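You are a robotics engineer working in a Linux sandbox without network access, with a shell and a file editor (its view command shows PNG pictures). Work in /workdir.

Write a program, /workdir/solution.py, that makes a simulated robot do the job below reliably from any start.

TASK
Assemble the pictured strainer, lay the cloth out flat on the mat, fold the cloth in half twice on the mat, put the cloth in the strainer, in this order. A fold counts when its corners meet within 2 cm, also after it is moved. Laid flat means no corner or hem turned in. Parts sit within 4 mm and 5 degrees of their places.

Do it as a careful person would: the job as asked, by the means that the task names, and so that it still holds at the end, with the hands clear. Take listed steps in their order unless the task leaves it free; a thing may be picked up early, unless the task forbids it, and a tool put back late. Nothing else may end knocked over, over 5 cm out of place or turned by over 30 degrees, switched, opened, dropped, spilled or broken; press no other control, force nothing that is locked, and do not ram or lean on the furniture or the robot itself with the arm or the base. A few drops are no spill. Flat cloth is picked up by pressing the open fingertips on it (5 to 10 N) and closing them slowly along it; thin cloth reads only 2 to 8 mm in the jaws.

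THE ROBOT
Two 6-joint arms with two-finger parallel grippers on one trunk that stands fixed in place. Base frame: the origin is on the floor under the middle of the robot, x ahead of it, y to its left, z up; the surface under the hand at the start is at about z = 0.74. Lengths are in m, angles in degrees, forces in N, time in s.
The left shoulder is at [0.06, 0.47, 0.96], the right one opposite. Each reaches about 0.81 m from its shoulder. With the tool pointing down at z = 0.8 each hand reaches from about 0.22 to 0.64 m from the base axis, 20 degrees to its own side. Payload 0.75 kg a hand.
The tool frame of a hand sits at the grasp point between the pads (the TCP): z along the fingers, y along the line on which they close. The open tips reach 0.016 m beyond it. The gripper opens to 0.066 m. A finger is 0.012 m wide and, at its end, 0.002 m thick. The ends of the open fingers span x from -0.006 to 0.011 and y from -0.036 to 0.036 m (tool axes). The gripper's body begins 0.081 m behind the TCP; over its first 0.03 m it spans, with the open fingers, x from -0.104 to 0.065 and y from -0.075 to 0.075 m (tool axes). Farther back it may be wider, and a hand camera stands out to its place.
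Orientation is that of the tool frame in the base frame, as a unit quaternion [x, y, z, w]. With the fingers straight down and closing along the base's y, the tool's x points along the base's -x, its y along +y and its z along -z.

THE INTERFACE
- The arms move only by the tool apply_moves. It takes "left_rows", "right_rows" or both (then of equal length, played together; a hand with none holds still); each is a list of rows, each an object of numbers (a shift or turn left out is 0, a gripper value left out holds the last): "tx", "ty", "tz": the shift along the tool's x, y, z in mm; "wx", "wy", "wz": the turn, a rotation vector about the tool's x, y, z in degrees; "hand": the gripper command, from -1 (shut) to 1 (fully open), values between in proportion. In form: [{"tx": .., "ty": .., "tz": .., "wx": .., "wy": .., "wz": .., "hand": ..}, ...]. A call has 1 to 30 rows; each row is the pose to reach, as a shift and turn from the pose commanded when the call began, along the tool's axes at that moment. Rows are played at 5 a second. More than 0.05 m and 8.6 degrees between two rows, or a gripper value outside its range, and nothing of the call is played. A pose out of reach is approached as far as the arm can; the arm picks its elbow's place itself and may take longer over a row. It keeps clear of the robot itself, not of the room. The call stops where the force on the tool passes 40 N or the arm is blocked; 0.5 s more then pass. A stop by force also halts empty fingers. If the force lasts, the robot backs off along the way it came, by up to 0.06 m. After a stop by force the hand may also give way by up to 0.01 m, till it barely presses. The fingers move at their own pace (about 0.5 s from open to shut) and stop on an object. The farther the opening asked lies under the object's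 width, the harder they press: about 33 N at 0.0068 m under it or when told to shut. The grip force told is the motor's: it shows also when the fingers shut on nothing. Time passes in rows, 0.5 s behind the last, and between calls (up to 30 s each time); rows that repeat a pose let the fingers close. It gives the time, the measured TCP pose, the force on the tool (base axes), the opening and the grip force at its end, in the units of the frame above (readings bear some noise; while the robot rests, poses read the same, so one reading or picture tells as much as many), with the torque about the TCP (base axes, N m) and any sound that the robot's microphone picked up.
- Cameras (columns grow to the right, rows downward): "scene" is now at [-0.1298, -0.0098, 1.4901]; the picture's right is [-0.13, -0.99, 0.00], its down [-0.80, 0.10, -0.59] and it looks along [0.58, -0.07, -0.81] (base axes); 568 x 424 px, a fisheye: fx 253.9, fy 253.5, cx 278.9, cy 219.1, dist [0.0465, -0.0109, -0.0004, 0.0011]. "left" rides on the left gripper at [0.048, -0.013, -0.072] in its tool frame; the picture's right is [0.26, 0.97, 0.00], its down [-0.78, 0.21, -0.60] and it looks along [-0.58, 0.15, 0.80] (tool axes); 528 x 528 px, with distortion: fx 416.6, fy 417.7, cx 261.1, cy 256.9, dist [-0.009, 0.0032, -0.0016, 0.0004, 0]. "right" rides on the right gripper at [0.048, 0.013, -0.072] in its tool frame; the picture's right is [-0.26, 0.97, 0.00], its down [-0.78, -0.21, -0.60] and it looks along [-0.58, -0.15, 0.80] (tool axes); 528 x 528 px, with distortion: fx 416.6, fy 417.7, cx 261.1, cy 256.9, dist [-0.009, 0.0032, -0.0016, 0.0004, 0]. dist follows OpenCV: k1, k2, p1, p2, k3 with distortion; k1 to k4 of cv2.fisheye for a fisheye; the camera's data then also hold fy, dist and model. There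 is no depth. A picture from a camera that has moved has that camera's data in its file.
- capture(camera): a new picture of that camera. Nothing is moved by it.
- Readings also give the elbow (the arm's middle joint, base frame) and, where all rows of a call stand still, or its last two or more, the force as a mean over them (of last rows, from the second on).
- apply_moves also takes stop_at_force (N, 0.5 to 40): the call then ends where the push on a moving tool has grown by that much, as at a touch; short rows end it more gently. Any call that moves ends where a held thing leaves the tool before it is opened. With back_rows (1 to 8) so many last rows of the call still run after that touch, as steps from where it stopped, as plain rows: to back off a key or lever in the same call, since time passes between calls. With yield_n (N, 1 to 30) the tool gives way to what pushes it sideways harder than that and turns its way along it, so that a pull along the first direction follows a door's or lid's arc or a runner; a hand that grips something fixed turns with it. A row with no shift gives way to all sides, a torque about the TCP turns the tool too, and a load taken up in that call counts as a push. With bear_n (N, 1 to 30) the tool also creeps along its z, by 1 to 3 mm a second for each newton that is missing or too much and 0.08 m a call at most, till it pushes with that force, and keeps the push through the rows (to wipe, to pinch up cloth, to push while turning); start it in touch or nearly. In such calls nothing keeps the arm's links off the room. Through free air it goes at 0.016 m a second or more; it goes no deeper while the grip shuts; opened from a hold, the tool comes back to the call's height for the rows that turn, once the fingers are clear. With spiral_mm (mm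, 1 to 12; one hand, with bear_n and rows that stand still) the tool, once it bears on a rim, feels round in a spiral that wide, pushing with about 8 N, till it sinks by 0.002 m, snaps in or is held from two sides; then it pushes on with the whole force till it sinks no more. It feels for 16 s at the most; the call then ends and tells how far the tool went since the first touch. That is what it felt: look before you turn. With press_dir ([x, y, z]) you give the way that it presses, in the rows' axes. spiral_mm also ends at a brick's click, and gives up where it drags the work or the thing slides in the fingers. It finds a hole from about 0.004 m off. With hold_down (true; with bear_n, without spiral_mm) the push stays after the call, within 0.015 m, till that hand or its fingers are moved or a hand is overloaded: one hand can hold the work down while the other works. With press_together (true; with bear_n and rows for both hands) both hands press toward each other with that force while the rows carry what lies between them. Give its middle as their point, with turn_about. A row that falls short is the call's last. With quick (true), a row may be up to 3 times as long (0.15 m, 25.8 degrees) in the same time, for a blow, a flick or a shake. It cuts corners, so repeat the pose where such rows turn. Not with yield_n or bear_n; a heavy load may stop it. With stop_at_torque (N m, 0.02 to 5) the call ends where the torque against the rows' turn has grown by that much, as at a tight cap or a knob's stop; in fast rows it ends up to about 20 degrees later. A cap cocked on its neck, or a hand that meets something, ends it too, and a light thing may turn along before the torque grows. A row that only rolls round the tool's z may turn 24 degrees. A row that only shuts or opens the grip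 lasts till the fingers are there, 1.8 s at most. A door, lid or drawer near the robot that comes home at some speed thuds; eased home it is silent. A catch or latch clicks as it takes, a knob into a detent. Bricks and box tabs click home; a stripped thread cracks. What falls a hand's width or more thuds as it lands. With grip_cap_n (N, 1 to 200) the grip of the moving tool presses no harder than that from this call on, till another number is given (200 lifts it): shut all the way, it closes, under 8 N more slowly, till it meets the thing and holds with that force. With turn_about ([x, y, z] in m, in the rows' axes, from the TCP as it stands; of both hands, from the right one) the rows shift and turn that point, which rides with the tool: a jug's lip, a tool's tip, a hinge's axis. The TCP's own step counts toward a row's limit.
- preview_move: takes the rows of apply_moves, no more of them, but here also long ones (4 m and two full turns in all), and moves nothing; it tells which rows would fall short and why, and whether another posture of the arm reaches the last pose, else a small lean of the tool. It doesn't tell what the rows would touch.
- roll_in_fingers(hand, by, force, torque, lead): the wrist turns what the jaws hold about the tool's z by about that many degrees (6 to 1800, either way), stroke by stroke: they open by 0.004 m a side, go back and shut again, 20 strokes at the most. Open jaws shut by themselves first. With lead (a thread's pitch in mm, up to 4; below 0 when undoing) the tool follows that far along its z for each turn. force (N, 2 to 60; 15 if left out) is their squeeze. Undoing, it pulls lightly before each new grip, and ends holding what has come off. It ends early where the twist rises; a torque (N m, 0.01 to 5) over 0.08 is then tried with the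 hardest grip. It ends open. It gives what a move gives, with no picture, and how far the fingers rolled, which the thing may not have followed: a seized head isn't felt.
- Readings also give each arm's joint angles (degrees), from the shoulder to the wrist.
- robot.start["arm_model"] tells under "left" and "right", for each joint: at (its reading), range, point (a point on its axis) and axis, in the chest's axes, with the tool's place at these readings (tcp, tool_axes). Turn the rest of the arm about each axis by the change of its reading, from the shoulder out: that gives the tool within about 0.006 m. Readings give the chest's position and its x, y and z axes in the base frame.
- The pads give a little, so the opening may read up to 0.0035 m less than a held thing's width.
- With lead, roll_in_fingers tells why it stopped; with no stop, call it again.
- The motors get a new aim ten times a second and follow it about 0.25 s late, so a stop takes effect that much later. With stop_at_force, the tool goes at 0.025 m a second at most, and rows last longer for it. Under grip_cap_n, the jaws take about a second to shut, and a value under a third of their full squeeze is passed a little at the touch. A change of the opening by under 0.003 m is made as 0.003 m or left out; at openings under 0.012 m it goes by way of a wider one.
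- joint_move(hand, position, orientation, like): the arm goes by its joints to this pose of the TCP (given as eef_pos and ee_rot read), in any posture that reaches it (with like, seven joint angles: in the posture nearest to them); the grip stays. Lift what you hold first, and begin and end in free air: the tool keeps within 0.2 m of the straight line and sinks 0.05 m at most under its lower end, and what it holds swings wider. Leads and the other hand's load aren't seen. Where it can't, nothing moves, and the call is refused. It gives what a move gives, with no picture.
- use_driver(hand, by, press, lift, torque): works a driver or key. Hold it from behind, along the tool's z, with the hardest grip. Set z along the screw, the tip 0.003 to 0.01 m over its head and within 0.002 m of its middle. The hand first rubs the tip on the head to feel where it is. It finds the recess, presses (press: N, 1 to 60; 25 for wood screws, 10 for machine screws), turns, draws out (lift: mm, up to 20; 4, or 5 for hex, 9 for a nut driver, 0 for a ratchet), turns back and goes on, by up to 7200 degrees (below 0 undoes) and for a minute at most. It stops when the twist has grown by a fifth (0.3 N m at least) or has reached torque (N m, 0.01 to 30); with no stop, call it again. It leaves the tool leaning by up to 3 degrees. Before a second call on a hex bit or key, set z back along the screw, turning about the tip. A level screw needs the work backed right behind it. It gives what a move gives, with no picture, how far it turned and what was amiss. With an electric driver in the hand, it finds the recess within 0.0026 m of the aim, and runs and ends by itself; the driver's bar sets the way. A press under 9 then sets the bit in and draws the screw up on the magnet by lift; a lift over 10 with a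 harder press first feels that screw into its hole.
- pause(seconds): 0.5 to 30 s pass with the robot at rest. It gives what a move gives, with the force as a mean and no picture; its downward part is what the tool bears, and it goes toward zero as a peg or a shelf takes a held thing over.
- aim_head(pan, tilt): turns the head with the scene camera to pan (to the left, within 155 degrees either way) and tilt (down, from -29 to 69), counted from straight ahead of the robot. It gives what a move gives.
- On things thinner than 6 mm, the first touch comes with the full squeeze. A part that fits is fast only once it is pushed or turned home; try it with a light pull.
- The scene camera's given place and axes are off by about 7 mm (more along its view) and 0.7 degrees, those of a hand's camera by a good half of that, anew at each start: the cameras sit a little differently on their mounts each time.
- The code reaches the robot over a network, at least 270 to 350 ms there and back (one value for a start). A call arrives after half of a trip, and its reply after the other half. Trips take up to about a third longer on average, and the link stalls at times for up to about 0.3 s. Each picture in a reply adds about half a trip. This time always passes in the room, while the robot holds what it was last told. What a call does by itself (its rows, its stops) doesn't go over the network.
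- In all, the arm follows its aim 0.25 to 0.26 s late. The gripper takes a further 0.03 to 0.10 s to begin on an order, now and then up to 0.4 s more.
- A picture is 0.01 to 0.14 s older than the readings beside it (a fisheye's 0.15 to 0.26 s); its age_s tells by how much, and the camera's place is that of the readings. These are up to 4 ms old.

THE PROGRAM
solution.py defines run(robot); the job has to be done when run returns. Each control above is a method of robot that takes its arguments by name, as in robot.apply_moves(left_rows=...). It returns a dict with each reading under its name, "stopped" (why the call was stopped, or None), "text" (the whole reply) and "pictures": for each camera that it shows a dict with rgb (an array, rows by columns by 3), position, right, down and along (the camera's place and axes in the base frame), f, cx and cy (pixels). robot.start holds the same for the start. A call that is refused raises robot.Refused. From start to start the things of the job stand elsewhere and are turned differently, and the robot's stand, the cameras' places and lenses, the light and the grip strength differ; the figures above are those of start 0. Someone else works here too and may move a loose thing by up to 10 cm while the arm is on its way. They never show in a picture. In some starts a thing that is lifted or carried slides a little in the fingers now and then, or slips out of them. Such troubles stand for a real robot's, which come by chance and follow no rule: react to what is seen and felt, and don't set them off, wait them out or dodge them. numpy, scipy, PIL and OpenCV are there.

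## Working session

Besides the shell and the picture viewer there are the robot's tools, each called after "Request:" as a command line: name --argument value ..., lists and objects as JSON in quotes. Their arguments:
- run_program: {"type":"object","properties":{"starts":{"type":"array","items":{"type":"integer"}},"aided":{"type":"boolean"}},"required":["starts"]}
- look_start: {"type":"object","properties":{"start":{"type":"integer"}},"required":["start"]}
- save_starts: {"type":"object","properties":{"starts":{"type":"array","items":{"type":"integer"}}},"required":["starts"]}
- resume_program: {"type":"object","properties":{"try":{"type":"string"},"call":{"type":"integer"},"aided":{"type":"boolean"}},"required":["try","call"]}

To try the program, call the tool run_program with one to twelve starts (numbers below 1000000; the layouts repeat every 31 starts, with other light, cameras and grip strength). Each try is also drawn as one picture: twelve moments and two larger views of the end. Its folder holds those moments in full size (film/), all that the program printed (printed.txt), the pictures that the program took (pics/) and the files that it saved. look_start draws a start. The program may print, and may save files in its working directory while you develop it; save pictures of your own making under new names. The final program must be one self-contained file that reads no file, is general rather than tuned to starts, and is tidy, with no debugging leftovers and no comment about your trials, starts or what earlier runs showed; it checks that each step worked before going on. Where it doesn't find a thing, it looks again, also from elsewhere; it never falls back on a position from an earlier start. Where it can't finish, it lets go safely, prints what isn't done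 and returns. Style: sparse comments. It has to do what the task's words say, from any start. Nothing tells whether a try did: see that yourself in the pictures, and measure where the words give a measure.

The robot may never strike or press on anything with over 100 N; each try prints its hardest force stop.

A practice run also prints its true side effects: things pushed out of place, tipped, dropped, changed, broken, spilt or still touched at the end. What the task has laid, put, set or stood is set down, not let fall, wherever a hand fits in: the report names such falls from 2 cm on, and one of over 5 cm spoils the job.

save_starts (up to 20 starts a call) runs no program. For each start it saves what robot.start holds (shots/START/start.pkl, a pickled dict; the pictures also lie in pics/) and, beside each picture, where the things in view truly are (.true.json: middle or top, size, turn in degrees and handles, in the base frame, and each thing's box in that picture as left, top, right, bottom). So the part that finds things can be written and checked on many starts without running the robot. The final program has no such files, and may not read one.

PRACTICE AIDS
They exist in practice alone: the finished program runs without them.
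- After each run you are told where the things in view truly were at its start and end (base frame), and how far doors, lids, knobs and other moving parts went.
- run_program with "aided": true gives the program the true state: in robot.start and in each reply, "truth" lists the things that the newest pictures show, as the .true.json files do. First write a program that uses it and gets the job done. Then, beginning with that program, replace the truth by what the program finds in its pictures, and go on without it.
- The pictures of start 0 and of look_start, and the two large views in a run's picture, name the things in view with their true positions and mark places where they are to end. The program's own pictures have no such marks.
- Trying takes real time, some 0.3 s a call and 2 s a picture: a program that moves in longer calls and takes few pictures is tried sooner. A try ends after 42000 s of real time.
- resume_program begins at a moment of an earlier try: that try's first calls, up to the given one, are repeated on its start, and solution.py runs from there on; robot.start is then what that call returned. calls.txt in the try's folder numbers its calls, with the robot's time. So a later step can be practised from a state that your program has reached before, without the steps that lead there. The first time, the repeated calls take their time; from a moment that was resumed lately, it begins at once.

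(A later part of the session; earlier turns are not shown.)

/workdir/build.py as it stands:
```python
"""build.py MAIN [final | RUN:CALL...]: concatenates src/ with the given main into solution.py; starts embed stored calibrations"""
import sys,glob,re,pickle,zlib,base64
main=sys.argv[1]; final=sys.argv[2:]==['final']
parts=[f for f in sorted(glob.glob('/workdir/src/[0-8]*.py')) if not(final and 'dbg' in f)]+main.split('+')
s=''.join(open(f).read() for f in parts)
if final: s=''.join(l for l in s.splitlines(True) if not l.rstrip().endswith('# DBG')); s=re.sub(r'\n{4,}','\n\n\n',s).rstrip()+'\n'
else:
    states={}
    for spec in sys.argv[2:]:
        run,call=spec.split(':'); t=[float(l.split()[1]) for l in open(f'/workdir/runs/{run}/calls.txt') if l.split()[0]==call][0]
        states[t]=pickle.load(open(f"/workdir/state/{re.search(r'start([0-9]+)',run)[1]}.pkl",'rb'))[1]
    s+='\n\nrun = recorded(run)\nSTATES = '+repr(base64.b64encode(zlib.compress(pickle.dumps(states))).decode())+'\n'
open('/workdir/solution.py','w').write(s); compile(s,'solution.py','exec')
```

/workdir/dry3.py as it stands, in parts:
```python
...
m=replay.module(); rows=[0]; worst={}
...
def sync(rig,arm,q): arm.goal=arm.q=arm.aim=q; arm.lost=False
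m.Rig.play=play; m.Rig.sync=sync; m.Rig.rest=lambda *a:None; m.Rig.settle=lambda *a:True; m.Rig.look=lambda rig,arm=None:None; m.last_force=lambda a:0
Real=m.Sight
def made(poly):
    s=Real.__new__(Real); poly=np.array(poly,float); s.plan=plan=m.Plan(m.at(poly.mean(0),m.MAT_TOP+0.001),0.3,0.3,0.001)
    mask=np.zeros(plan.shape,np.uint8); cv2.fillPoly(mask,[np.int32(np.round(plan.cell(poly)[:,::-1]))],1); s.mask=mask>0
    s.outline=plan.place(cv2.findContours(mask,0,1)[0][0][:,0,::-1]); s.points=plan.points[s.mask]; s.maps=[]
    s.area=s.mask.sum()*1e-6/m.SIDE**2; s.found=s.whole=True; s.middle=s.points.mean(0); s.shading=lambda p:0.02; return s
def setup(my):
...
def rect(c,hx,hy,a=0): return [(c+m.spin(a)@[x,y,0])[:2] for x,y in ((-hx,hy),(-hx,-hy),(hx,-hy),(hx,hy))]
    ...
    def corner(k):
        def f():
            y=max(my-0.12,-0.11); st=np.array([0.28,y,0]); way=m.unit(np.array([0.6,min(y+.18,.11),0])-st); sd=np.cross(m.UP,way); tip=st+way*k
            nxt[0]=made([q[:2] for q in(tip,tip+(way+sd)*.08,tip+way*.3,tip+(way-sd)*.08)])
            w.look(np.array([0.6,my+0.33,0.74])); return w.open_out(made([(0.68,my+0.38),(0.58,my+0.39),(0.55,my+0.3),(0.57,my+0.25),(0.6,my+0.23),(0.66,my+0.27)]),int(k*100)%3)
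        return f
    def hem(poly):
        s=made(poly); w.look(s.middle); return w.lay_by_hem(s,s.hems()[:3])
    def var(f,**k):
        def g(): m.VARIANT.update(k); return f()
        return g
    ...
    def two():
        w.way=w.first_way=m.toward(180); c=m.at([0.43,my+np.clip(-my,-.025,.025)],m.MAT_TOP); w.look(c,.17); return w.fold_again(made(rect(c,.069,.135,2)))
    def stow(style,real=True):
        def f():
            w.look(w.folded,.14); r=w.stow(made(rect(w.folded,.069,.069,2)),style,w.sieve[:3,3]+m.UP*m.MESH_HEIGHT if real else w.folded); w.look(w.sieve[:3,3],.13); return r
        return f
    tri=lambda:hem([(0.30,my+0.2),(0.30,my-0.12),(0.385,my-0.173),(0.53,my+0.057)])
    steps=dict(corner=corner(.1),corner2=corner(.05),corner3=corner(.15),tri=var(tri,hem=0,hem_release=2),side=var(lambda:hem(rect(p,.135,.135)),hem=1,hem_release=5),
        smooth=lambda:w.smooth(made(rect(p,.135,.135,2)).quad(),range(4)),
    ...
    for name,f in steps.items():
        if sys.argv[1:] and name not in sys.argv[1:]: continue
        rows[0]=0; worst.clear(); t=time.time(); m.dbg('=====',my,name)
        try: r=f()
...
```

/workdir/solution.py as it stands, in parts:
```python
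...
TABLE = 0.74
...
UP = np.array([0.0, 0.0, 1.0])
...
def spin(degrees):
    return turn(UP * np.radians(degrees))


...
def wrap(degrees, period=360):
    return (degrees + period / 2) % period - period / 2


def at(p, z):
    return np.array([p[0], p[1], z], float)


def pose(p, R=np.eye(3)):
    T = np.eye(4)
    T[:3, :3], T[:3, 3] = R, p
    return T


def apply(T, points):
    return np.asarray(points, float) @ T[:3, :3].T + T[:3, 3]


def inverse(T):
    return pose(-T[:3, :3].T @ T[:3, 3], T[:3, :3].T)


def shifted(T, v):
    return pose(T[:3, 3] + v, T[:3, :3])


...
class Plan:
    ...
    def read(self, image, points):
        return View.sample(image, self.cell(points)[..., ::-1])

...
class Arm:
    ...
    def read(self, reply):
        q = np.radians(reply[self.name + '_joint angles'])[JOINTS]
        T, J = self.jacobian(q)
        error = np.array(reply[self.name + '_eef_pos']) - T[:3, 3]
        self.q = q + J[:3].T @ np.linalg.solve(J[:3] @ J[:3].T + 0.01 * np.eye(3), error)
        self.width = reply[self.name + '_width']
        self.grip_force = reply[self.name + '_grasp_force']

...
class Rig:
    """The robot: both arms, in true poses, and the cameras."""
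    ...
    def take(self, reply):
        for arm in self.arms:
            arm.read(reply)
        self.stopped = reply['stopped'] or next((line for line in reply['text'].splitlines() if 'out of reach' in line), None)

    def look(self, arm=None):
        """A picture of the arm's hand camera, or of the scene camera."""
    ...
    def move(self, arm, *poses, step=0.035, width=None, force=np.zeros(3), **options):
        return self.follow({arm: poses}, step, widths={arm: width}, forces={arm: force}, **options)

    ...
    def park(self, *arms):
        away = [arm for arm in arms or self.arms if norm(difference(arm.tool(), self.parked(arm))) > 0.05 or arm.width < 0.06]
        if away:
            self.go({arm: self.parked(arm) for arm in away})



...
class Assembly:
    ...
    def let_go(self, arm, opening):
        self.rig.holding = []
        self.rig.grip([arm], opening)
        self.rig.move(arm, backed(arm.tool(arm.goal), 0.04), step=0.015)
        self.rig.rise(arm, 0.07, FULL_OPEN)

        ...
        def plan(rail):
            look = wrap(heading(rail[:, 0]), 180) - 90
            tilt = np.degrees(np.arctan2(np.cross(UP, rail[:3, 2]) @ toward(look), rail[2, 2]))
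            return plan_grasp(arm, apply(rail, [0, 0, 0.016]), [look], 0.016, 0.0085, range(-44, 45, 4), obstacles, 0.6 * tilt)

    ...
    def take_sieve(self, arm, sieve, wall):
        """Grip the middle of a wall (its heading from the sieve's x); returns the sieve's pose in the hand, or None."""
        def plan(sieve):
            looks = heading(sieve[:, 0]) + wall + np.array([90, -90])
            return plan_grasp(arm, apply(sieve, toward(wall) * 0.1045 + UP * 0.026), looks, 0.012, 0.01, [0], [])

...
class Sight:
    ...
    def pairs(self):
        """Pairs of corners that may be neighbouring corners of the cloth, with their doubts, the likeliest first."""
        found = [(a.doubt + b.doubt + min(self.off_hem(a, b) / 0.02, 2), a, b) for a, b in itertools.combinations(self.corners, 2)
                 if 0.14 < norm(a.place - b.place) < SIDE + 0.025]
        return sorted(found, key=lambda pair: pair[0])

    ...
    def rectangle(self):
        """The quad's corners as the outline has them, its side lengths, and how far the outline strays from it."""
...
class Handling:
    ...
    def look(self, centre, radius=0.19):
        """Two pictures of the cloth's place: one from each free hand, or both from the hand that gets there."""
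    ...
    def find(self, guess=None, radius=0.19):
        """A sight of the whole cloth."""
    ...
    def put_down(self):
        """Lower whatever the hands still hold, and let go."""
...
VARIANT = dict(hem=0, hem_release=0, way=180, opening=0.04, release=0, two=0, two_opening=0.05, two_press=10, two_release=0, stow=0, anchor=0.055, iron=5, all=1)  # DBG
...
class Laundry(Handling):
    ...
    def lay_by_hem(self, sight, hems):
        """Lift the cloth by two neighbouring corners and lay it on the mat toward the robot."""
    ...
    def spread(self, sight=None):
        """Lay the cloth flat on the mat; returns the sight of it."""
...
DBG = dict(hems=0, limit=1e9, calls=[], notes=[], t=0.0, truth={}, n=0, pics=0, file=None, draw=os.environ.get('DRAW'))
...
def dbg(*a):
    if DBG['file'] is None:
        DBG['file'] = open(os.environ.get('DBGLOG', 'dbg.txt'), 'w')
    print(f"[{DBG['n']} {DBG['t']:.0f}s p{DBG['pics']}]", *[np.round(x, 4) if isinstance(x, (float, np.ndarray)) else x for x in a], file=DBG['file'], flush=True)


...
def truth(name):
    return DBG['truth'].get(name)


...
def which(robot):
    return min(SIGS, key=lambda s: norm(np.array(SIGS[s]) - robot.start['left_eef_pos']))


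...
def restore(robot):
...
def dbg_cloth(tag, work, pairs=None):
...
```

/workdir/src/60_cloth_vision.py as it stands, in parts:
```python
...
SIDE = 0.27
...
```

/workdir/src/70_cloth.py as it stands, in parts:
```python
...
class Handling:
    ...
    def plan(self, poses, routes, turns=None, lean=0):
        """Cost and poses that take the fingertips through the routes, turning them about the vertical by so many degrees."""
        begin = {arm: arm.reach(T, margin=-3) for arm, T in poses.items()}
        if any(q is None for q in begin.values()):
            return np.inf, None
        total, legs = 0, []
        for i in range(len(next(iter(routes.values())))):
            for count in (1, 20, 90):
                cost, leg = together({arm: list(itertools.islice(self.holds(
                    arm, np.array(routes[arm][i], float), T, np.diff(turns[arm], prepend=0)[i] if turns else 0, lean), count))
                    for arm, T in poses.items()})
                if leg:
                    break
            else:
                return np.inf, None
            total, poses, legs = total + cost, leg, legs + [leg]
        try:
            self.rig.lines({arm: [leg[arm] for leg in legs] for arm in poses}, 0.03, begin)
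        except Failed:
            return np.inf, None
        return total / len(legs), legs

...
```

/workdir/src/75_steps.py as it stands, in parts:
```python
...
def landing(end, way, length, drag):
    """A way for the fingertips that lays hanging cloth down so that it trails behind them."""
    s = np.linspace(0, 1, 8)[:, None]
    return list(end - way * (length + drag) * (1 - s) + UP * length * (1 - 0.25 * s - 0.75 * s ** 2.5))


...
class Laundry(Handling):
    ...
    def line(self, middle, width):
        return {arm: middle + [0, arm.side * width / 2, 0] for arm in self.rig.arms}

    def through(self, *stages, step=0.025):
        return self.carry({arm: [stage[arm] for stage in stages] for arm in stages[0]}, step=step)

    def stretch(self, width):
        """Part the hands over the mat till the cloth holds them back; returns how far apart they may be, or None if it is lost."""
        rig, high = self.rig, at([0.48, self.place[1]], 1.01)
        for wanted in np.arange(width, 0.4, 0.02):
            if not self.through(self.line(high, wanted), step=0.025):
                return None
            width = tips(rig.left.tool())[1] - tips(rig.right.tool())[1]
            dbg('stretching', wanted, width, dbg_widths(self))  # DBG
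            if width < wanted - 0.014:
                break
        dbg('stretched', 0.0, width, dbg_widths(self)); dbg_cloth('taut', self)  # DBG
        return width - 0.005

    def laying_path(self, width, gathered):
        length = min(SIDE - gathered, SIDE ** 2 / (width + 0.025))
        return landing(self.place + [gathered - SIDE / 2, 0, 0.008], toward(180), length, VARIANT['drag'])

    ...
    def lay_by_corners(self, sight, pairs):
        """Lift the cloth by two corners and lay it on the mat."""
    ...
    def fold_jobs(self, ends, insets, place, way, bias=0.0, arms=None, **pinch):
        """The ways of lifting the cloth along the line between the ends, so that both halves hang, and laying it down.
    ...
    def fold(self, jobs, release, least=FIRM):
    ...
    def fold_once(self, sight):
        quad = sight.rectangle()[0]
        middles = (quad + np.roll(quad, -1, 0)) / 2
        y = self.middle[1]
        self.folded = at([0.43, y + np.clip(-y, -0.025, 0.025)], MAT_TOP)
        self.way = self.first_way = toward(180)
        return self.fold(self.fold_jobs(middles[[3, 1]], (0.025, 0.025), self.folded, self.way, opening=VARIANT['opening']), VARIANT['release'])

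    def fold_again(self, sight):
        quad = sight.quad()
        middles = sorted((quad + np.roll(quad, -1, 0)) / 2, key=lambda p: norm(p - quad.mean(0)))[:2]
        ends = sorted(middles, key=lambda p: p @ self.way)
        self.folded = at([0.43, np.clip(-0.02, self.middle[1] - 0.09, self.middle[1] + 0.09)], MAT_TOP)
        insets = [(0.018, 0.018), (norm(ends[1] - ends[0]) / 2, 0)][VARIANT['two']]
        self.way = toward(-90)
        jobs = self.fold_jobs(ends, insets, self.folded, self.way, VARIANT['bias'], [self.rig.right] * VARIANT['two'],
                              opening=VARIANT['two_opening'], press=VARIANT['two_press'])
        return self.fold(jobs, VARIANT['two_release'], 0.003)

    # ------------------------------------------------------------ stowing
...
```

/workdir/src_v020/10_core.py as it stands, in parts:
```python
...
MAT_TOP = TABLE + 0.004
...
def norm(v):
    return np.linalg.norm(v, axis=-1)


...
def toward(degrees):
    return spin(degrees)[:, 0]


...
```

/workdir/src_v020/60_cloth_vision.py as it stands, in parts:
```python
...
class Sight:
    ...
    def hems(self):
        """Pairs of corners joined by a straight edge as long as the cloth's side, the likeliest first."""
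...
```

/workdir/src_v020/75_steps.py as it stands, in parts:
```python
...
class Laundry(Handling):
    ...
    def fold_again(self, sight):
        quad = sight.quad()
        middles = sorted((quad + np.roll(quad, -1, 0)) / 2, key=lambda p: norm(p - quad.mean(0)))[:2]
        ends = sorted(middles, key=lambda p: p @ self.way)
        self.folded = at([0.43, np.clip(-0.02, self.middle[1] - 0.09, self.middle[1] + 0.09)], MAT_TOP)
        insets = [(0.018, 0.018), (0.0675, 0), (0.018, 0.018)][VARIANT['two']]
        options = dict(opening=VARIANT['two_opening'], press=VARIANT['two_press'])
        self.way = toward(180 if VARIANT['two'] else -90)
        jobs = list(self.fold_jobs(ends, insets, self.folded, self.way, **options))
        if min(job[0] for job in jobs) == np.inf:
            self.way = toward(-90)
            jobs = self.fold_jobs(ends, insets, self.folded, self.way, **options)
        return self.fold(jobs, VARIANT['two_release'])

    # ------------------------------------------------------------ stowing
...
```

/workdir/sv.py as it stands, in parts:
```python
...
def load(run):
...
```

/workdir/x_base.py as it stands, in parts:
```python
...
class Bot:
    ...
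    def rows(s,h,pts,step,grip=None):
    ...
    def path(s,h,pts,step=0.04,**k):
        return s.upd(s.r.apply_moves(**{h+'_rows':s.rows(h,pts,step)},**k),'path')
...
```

```bash
cd /workdir && python3 - <<'E'
import pickle,glob,os,numpy as np
for s in range(12):
    f=f'runs/020_start{s}/log.pkl'
    if os.path.exists(f) and not os.path.exists(f'state/{s}.pkl'):
        start,calls,notes=pickle.load(open(f,'rb')); st=[k for t,n,k in notes if t=='state'][0]
        tr={}
        for t in start['truth']: tr.setdefault(t['name'],[]).append(t)
        st.update(truth=tr,start=s); pickle.dump((None,st),open(f'state/{s}.pkl','wb')); print(s,list(tr))
start=pickle.load(open('runs/020_start0/log.pkl','rb'))[0]
print([t for t in start['truth'] if 'sieve' in t['name']])
E
python3 - <<'E'
f='/workdir/build.py'
s=open(f).read()
s=s.replace("""    for spec in sys.argv[2:]:
""","""    for spec in sys.argv[2:]:
        if spec=='fresh':
            for g in glob.glob('/workdir/state/*.pkl'):
                st=pickle.load(open(g,'rb'))[1]; states[-1-st['start']]=dict(st,truth={'mat':st['truth']['mat']})
            continue
""")
open(f,'w').write(s)
E
cat > exp/e7.py <<'E'


def clear_sieve(rig, mat):
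    work = Assembly(rig, mat)
    for _ in range(2):
        t = truth('strain sieve')[0]
        sieve = pose(at(apply(mat, np.array(t['centre']) - truth('mat')[0]['top']), TABLE), spin(wrap(t['yaw'], 90)))
        held = work.take_sieve(rig.left, sieve, 180)
        if held is not None:
            place = pose([0.37, 0.545, TABLE], sieve[:3, :3])
            rig.move(rig.left, *(T @ inverse(held) for T in (shifted(sieve, UP * 0.01), shifted(place, UP * 0.01), place)), step=0.03)
            work.let_go(rig.left, 0.026)
            return
        rig.look(rig.left)


def cloth_trials(robot, rig, mat, sieve, s, limit):
    work = Laundry(rig, mat, sieve)
    sight = None
    DBG.update(limit=limit, hems=s)

    def attempt(step, *a):
        if DBG['t'] > limit + 90:
            raise Overtime
        try:
            done = step(sight, *a)
        except Failed as e:
            dbg('TROUBLE', e); done = False
        if rig.holding:
            work.put_down()
        return done

    def report(tag, done, radius):
        sight = work.find(work.folded, radius if done else 0.19)
        q, sides, stray = sight.rectangle()
        dbg_cloth(tag, work, DBG['pairs'] or []); dbg('shape', done, sight.area, np.round(sides * 1000), stray)
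        return sight

    for t in range(6):
        k = s + 5 * t
        VARIANT.update(variant(k))
        dbg('VARIANT', s, t, VARIANT)
        sight = work.spread(sight)
        dbg_cloth('FLAT', work)
        done = attempt(work.fold_once)
        sight = report('FOLD1', done, 0.17)
        if done and sight.area < 0.62:
            done = attempt(work.fold_again)
            sight = report('FOLD2', done, 0.14)
            for j in range(2):
                if done and sight.area < 0.36:
                    done = attempt(work.stow, (k // 2 + j) % 4, work.folded)
                    sight = report('MOVED', done, 0.14)


def variant(k):
    return dict(two=k % 2, two_release=(2, 5)[k % 2], bias=(0.008, 0.005)[k % 2], two_opening=0.06)


def run(robot):
    rig, mat, sieve = restore(robot)
    try:
        rig.take(robot.aim_head(pan=0, tilt=45))
        rig.park()
        clear_sieve(rig, mat)
        cloth_trials(robot, rig, mat, sieve, which(robot), LIMIT)
    except Overtime:
        dbg('OVERTIME')
    except Exception as e:
        dbg('FAILED', e, traceback.format_exc()); print('FAILED', e)


LIMIT = 380
E
python3 - <<'E'
f='/workdir/dry3.py'
s=open(f).read()
s=s.replace("s.shading=lambda p:0.02;","s.shading=lambda p:0.02; s.unlike_corner=lambda *a:0.5; s.seen=np.ones(plan.shape,np.uint8);")
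a=s.index("            y=max(my-0.12"); b=s.index("            nxt[0]=made")
s=s[:a]+"            way=np.array([0,1.,0]); sd=np.cross(m.UP,way); tip=np.array([0.42,min(my,-.01)+k,0])\n"+s[b:]
s=s.replace("w.lay_by_hem(s,s.hems()[:3])","w.lay_by_corners(s,s.pairs()[:3])")
a=s.index("    steps=dict("); b=s.index("    out=[]")
s=s[:a]+"""    steps=dict(corner=corner(0),corner2=corner(.04),tri=var(tri,hem=0,hem_release=2),tri2=lambda:hem([(0.30,my+0.16),(0.30,my-0.16),(0.45,my-0.02)]),side=var(lambda:hem(rect(p,.135,.135)),hem=1),
        one=one,two0=var(two,two=0,two_release=2,two_opening=.06),two1=var(two,two=1,two_release=5),
        stow0=stow(0),stow2=stow(2),mock=stow(1,False),mock3=stow(3,False))
"""+s[b:]
s=s.replace("if sys.argv[1:] and","m.Rig.mean=0\n        if sys.argv[1:] and")
open(f,'w').write(s)
E
python3 build.py exp/e7.py fresh && ls -la solution.py && timeout 560 python3 dry3.py 2>&1 | cut -c1-150
```

```text
0 ['bearer rail', 'strainer', 'cloth', 'mat', 'strain sieve', 'stoneware dish']
5 ['bearer rail', 'strainer', 'cloth', 'mat', 'strain sieve', 'stoneware dish']
10 ['bearer rail', 'strainer', 'cloth', 'mat', 'strain sieve']
[{'name': 'strain sieve', 'top': [0.387, 0.274, 0.751], 'size': [0.202, 0.202], 'yaw': -86.0}]
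-rw-r--r-- 1 agent agent 246982 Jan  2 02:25 solution.py
-0.05 corner True rows 191 cpu 1.8 {'jump': 0.26, 'gap': 0.086}
-0.05 corner2 True rows 207 cpu 2.5 {'jump': 0.258, 'gap': 0.077}
-0.05 tri True rows 97 cpu 6.1 {'jump': 0.28, 'gap': 0.011}
-0.05 tri2 True rows 106 cpu 8.0 {'jump': 0.192, 'gap': 0.012}
-0.05 side True rows 102 cpu 9.1 {'jump': 0.263, 'gap': 0.011}
-0.05 one True rows 89 cpu 2.6 {'jump': 0.245, 'gap': 0.017}
-0.05 two0 True rows 114 cpu 3.5 {'jump': 0.199, 'gap': 0.011}
-0.05 two1 True rows 114 cpu 0.9 {'jump': 0.303, 'gap': 0.016}
-0.05 stow0 True rows 130 cpu 1.1 {'jump': 0.232, 'gap': 0.012}
-0.05 stow2 True rows 128 cpu 1.0 {'jump': 0.233, 'gap': 0.012}
-0.05 mock True rows 111 cpu 1.1 {'jump': 0.126, 'gap': 0.012}
-0.05 mock3 True rows 124 cpu 1.1 {'jump': 0.14, 'gap': 0.012}
0 corner FAILED the hands do not reach the cloth's place rows 156 cpu 2.6 {'jump': 0.294, 'gap': 0.097}
0 corner2 FAILED the hands do not reach the cloth's place rows 174 cpu 3.1 {'jump': 0.263, 'gap': 0.073}
0 tri True rows 108 cpu 6.5 {'jump': 0.3, 'gap': 0.012}
0 tri2 True rows 118 cpu 12.2 {'jump': 0.296, 'gap': 0.012}
0 side True rows 112 cpu 15.8 {'jump': 0.311, 'gap': 0.019}
0 one True rows 98 cpu 2.8 {'jump': 0.202, 'gap': 0.028}
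0 two0 FAILED the hands do not reach across the cloth rows 19 cpu 1.0 {'jump': 0.156, 'gap': 0.029}
0 two1 True rows 105 cpu 0.8 {'jump': 0.304, 'gap': 0.029}
0 stow0 True rows 127 cpu 1.1 {'jump': 0.234, 'gap': 0.012}
0 stow2 True rows 125 cpu 1.0 {'jump': 0.233, 'gap': 0.012}
0 mock True rows 110 cpu 1.1 {'jump': 0.126, 'gap': 0.012}
0 mock3 True rows 123 cpu 1.2 {'jump': 0.14, 'gap': 0.012}
0.05 corner FAILED the hands do not reach the cloth's place rows 165 cpu 2.6 {'jump': 0.317, 'gap': 0.097}
0.05 corner2 FAILED the hands do not reach the cloth's place rows 177 cpu 3.2 {'jump': 0.251, 'gap': 0.07}
0.05 tri True rows 103 cpu 5.2 {'jump': 0.269, 'gap': 0.014}
0.05 tri2 FAILED the hands do not reach the cloth's place rows 92 cpu 13.3 {'jump': 0.189, 'gap': 0.011}
0.05 side True rows 116 cpu 14.5 {'jump': 0.172, 'gap': 0.02}
0.05 one True rows 102 cpu 2.6 {'jump': 0.194, 'gap': 0.018}
0.05 two0 True rows 115 cpu 4.3 {'jump': 0.209, 'gap': 0.008}
0.05 two1 True rows 114 cpu 0.8 {'jump': 0.174, 'gap': 0.012}
0.05 stow0 True rows 124 cpu 1.1 {'jump': 0.237, 'gap': 0.012}
0.05 stow2 True rows 122 cpu 1.1 {'jump': 0.233, 'gap': 0.012}
0.05 mock True rows 110 cpu 1.1 {'jump': 0.126, 'gap': 0.012}
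0.05 mock3 True rows 122 cpu 1.1 {'jump': 0.14, 'gap': 0.012}
0.1 corner FAILED the hands do not reach the cloth's place rows 166 cpu 2.5 {'jump': 0.284, 'gap': 0.098}
0.1 corner2 FAILED the hands do not reach the cloth's place rows 208 cpu 3.1 {'jump': 0.208, 'gap': 0.07}
0.1 tri True rows 104 cpu 5.4 {'jump': 0.205, 'gap': 0.014}
0.1 tri2 FAILED the hands do not reach the cloth's place rows 89 cpu 12.7 {'jump': 0.228, 'gap': 0.011}
0.1 side True rows 108 cpu 12.5 {'jump': 0.179, 'gap': 0.008}
0.1 one True rows 97 cpu 2.6 {'jump': 0.208, 'gap': 0.021}
0.1 two0 True rows 119 cpu 4.1 {'jump': 0.278, 'gap': 0.01}
0.1 two1 FAILED the hands do not reach across the cloth rows 12 cpu 0.3 {'jump': 0.176, 'gap': 0.02}
0.1 stow0 True rows 118 cpu 1.0 {'jump': 0.183, 'gap': 0.012}
0.1 stow2 True rows 126 cpu 1.0 {'jump': 0.217, 'gap': 0.012}
0.1 mock True rows 111 cpu 1.0 {'jump': 0.216, 'gap': 0.012}
0.1 mock3 FAILED the hands do not reach across the cloth rows 15 cpu 0.3 {'jump': 0.086, 'gap': 0.012}
```

```bash
cd /workdir && python3 - <<'E'
def sub(f,a,b,n=1):
    s=open(f).read(); assert a in s,(f,a); open(f,'w').write(s.replace(a,b,n))
f='src/75_steps.py'
sub(f,"""        insets = [(0.018, 0.018), (norm(ends[1] - ends[0]) / 2, 0)][VARIANT['two']]
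        self.way = toward(-90)
        jobs = self.fold_jobs(ends, insets, self.folded, self.way, VARIANT['bias'], [self.rig.right] * VARIANT['two'],
                              opening=VARIANT['two_opening'], press=VARIANT['two_press'])
        return self.fold(jobs, VARIANT['two_release'], 0.003)
""","""        options = dict(opening=VARIANT['two_opening'], press=VARIANT['two_press'])
        jobs = [] if VARIANT['two'] else list(self.fold_jobs(ends, (0.018, 0.018), self.folded, toward(-90), VARIANT['bias'], **options))
        if min([np.inf] + [job[0] for job in jobs]) == np.inf:
            jobs = [job for arm in self.rig.arms for job in self.fold_jobs(
                ends, (norm(ends[1] - ends[0]) / 2, 0), self.folded, toward(90 * arm.side), VARIANT['bias'], [arm], **options)]
        self.way = min(jobs, key=lambda job: job[0])[-1]
        return self.fold(jobs, VARIANT['two_release'], 0.003)
""")
sub(f,"self.folded = at([0.43, y + np","self.folded = at([0.39 if VARIANT['two'] else 0.43, y + np")
sub(f,"self.folded = at([0.43, np.clip(-0.02, self.middle[1] - 0.09, self.middle[1] + 0.09)], MAT_TOP)","self.folded = at([0.39 if VARIANT['two'] else 0.42, max(-0.03, self.middle[1] - 0.095)], MAT_TOP)")
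sub('src/70_cloth.py',"""            else:
                return np.inf, None
            total""","""            else:
                dbg('no leg', i, [routes[arm][i] for arm in routes]) if DBG['draw'] else None  # DBG
                return np.inf, None
            total""")
sub('dry3.py',"m.Rig.play=play;","""def stretch(w,width):
    w.through(w.line(m.at([0.48,w.place[1]],1.01),TAUT[0])); return TAUT[0]
TAUT=[0.33]; m.Laundry.stretch=stretch; m.DBG['draw']=None
m.Rig.play=play;""")
sub('dry3.py',"rows[0]=0;","TAUT[0]=0.25 if name=='tri2' else 0.33; rows[0]=0;")
sub('dry3.py',"two0=var(two,two=0","two0=var(two,two=0")
sub('dry3.py',"c=m.at([0.43,","c=m.at([0.39 if m.VARIANT['two'] else 0.43,")
E
sed -i "s/ if DBG\['draw'\] else None  # DBG/ if os.environ.get('LEGS') else None  # DBG/" src/70_cloth.py
python3 build.py exp/e7.py fresh && LEGS=1 timeout 560 python3 dry3.py corner corner2 tri2 two0 two1 mock3 2>&1 | cut -c1-150; grep -B1 "^\[.*Traceback" /tmp/dbg.txt | cut -c1-200
```

```text
-0.05 corner True rows 189 cpu 1.7 {'jump': 0.258, 'gap': 0.106}
-0.05 corner2 True rows 201 cpu 2.1 {'jump': 0.326, 'gap': 0.101}
-0.05 tri2 True rows 96 cpu 7.3 {'jump': 0.192, 'gap': 0.012}
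-0.05 two0 True rows 118 cpu 3.1 {'jump': 0.199, 'gap': 0.011}
-0.05 two1 True rows 117 cpu 1.0 {'jump': 0.204, 'gap': 0.011}
-0.05 mock3 True rows 124 cpu 1.0 {'jump': 0.136, 'gap': 0.018}
0 corner True rows 187 cpu 1.5 {'jump': 0.294, 'gap': 0.076}
0 corner2 True rows 202 cpu 2.0 {'jump': 0.26, 'gap': 0.076}
0 tri2 True rows 104 cpu 11.3 {'jump': 0.296, 'gap': 0.012}
0 two0 True rows 124 cpu 1.5 {'jump': 0.188, 'gap': 0.014}
0 two1 True rows 119 cpu 0.9 {'jump': 0.265, 'gap': 0.011}
0 mock3 True rows 123 cpu 1.0 {'jump': 0.136, 'gap': 0.018}
0.05 corner True rows 200 cpu 2.1 {'jump': 0.317, 'gap': 0.014}
0.05 corner2 True rows 214 cpu 2.5 {'jump': 0.273, 'gap': 0.014}
0.05 tri2 True rows 109 cpu 11.3 {'jump': 0.234, 'gap': 0.011}
0.05 two0 True rows 112 cpu 4.1 {'jump': 0.209, 'gap': 0.01}
0.05 two1 True rows 116 cpu 1.1 {'jump': 0.186, 'gap': 0.011}
0.05 mock3 True rows 122 cpu 1.1 {'jump': 0.136, 'gap': 0.018}
0.1 corner FAILED the hands do not reach the cloth's place rows 162 cpu 2.3 {'jump': 0.284, 'gap': 0.141}
0.1 corner2 FAILED the hands do not reach the cloth's place rows 202 cpu 2.7 {'jump': 0.274, 'gap': 0.116}
0.1 tri2 True rows 115 cpu 10.2 {'jump': 0.228, 'gap': 0.011}
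0.1 two0 True rows 117 cpu 3.3 {'jump': 0.278, 'gap': 0.004}
0.1 two1 True rows 119 cpu 0.8 {'jump': 0.225, 'gap': 0.017}
0.1 mock3 True rows 125 cpu 1.0 {'jump': 0.13, 'gap': 0.385}
[0 0s p0] no leg 7 [array([0.325, 0.245, 0.752]), array([ 0.325, -0.085,  0.752])]
[0 0s p0] Traceback (most recent call last):
--
[0 0s p0] no leg 7 [array([0.325, 0.245, 0.752]), array([ 0.325, -0.085,  0.752])]
[0 0s p0] Traceback (most recent call last):
```

```bash
cd /workdir && python3 - <<'E'
def sub(f,a,b,n=1):
    s=open(f).read(); assert a in s,(f,a); open(f,'w').write(s.replace(a,b,n))
f='src/75_steps.py'
sub(f,"""        return landing(self.place + [gathered - SIDE / 2, 0, 0.008], toward(180), length, VARIANT['drag'])""",
"""        aside = max(0, self.middle[1] - 0.145 + width / 2 - self.place[1])
        return landing(self.place + [gathered - SIDE / 2, aside, 0.008], toward(180), length, VARIANT['drag'])""")
sub(f,"high = self.rig, at([0.48, self.place[1]], 1.01)","high = self.rig, at([0.48, self.place[1] + 0.015], 1.01)")
sub('exp/e7.py',"np.array(t['centre'])","np.array(t['top'])")
sub('exp/e7.py',"dict(two=k % 2, two_release=(2, 5)[k % 2], bias=(0.008, 0.005)[k % 2], two_opening=0.06)","dict(two=int(k % 3 > 0), two_release=(2, 5, 6)[k % 3], bias=(0.008, 0.005, 0.005)[k % 3], two_opening=0.06)")
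E
python3 build.py exp/e7.py fresh && LEGS=1 timeout 560 python3 dry3.py corner tri 2>&1 | cut -c1-150; sed -i 's/^LIMIT = .*/LIMIT = 330/' exp/e7.py; python3 build.py exp/e7.py fresh; pgrep -fa mem.txt | head -2; tail -2 /tmp/mem.txt
```

```text
-0.05 corner True rows 188 cpu 1.6 {'jump': 0.264, 'gap': 0.111}
-0.05 tri True rows 97 cpu 5.8 {'jump': 0.28, 'gap': 0.011}
0 corner True rows 187 cpu 1.5 {'jump': 0.294, 'gap': 0.112}
0 tri True rows 102 cpu 6.2 {'jump': 0.3, 'gap': 0.011}
0.05 corner True rows 196 cpu 1.7 {'jump': 0.317, 'gap': 0.112}
0.05 tri True rows 98 cpu 5.0 {'jump': 0.269, 'gap': 0.014}
0.1 corner True rows 200 cpu 1.7 {'jump': 0.284, 'gap': 0.112}
0.1 tri True rows 99 cpu 4.9 {'jump': 0.205, 'gap': 0.014}
02:30:56 Mem: 3984 332 3522 13 359 3652
02:31:26 Mem: 3984 401 3462 13 350 3583
```

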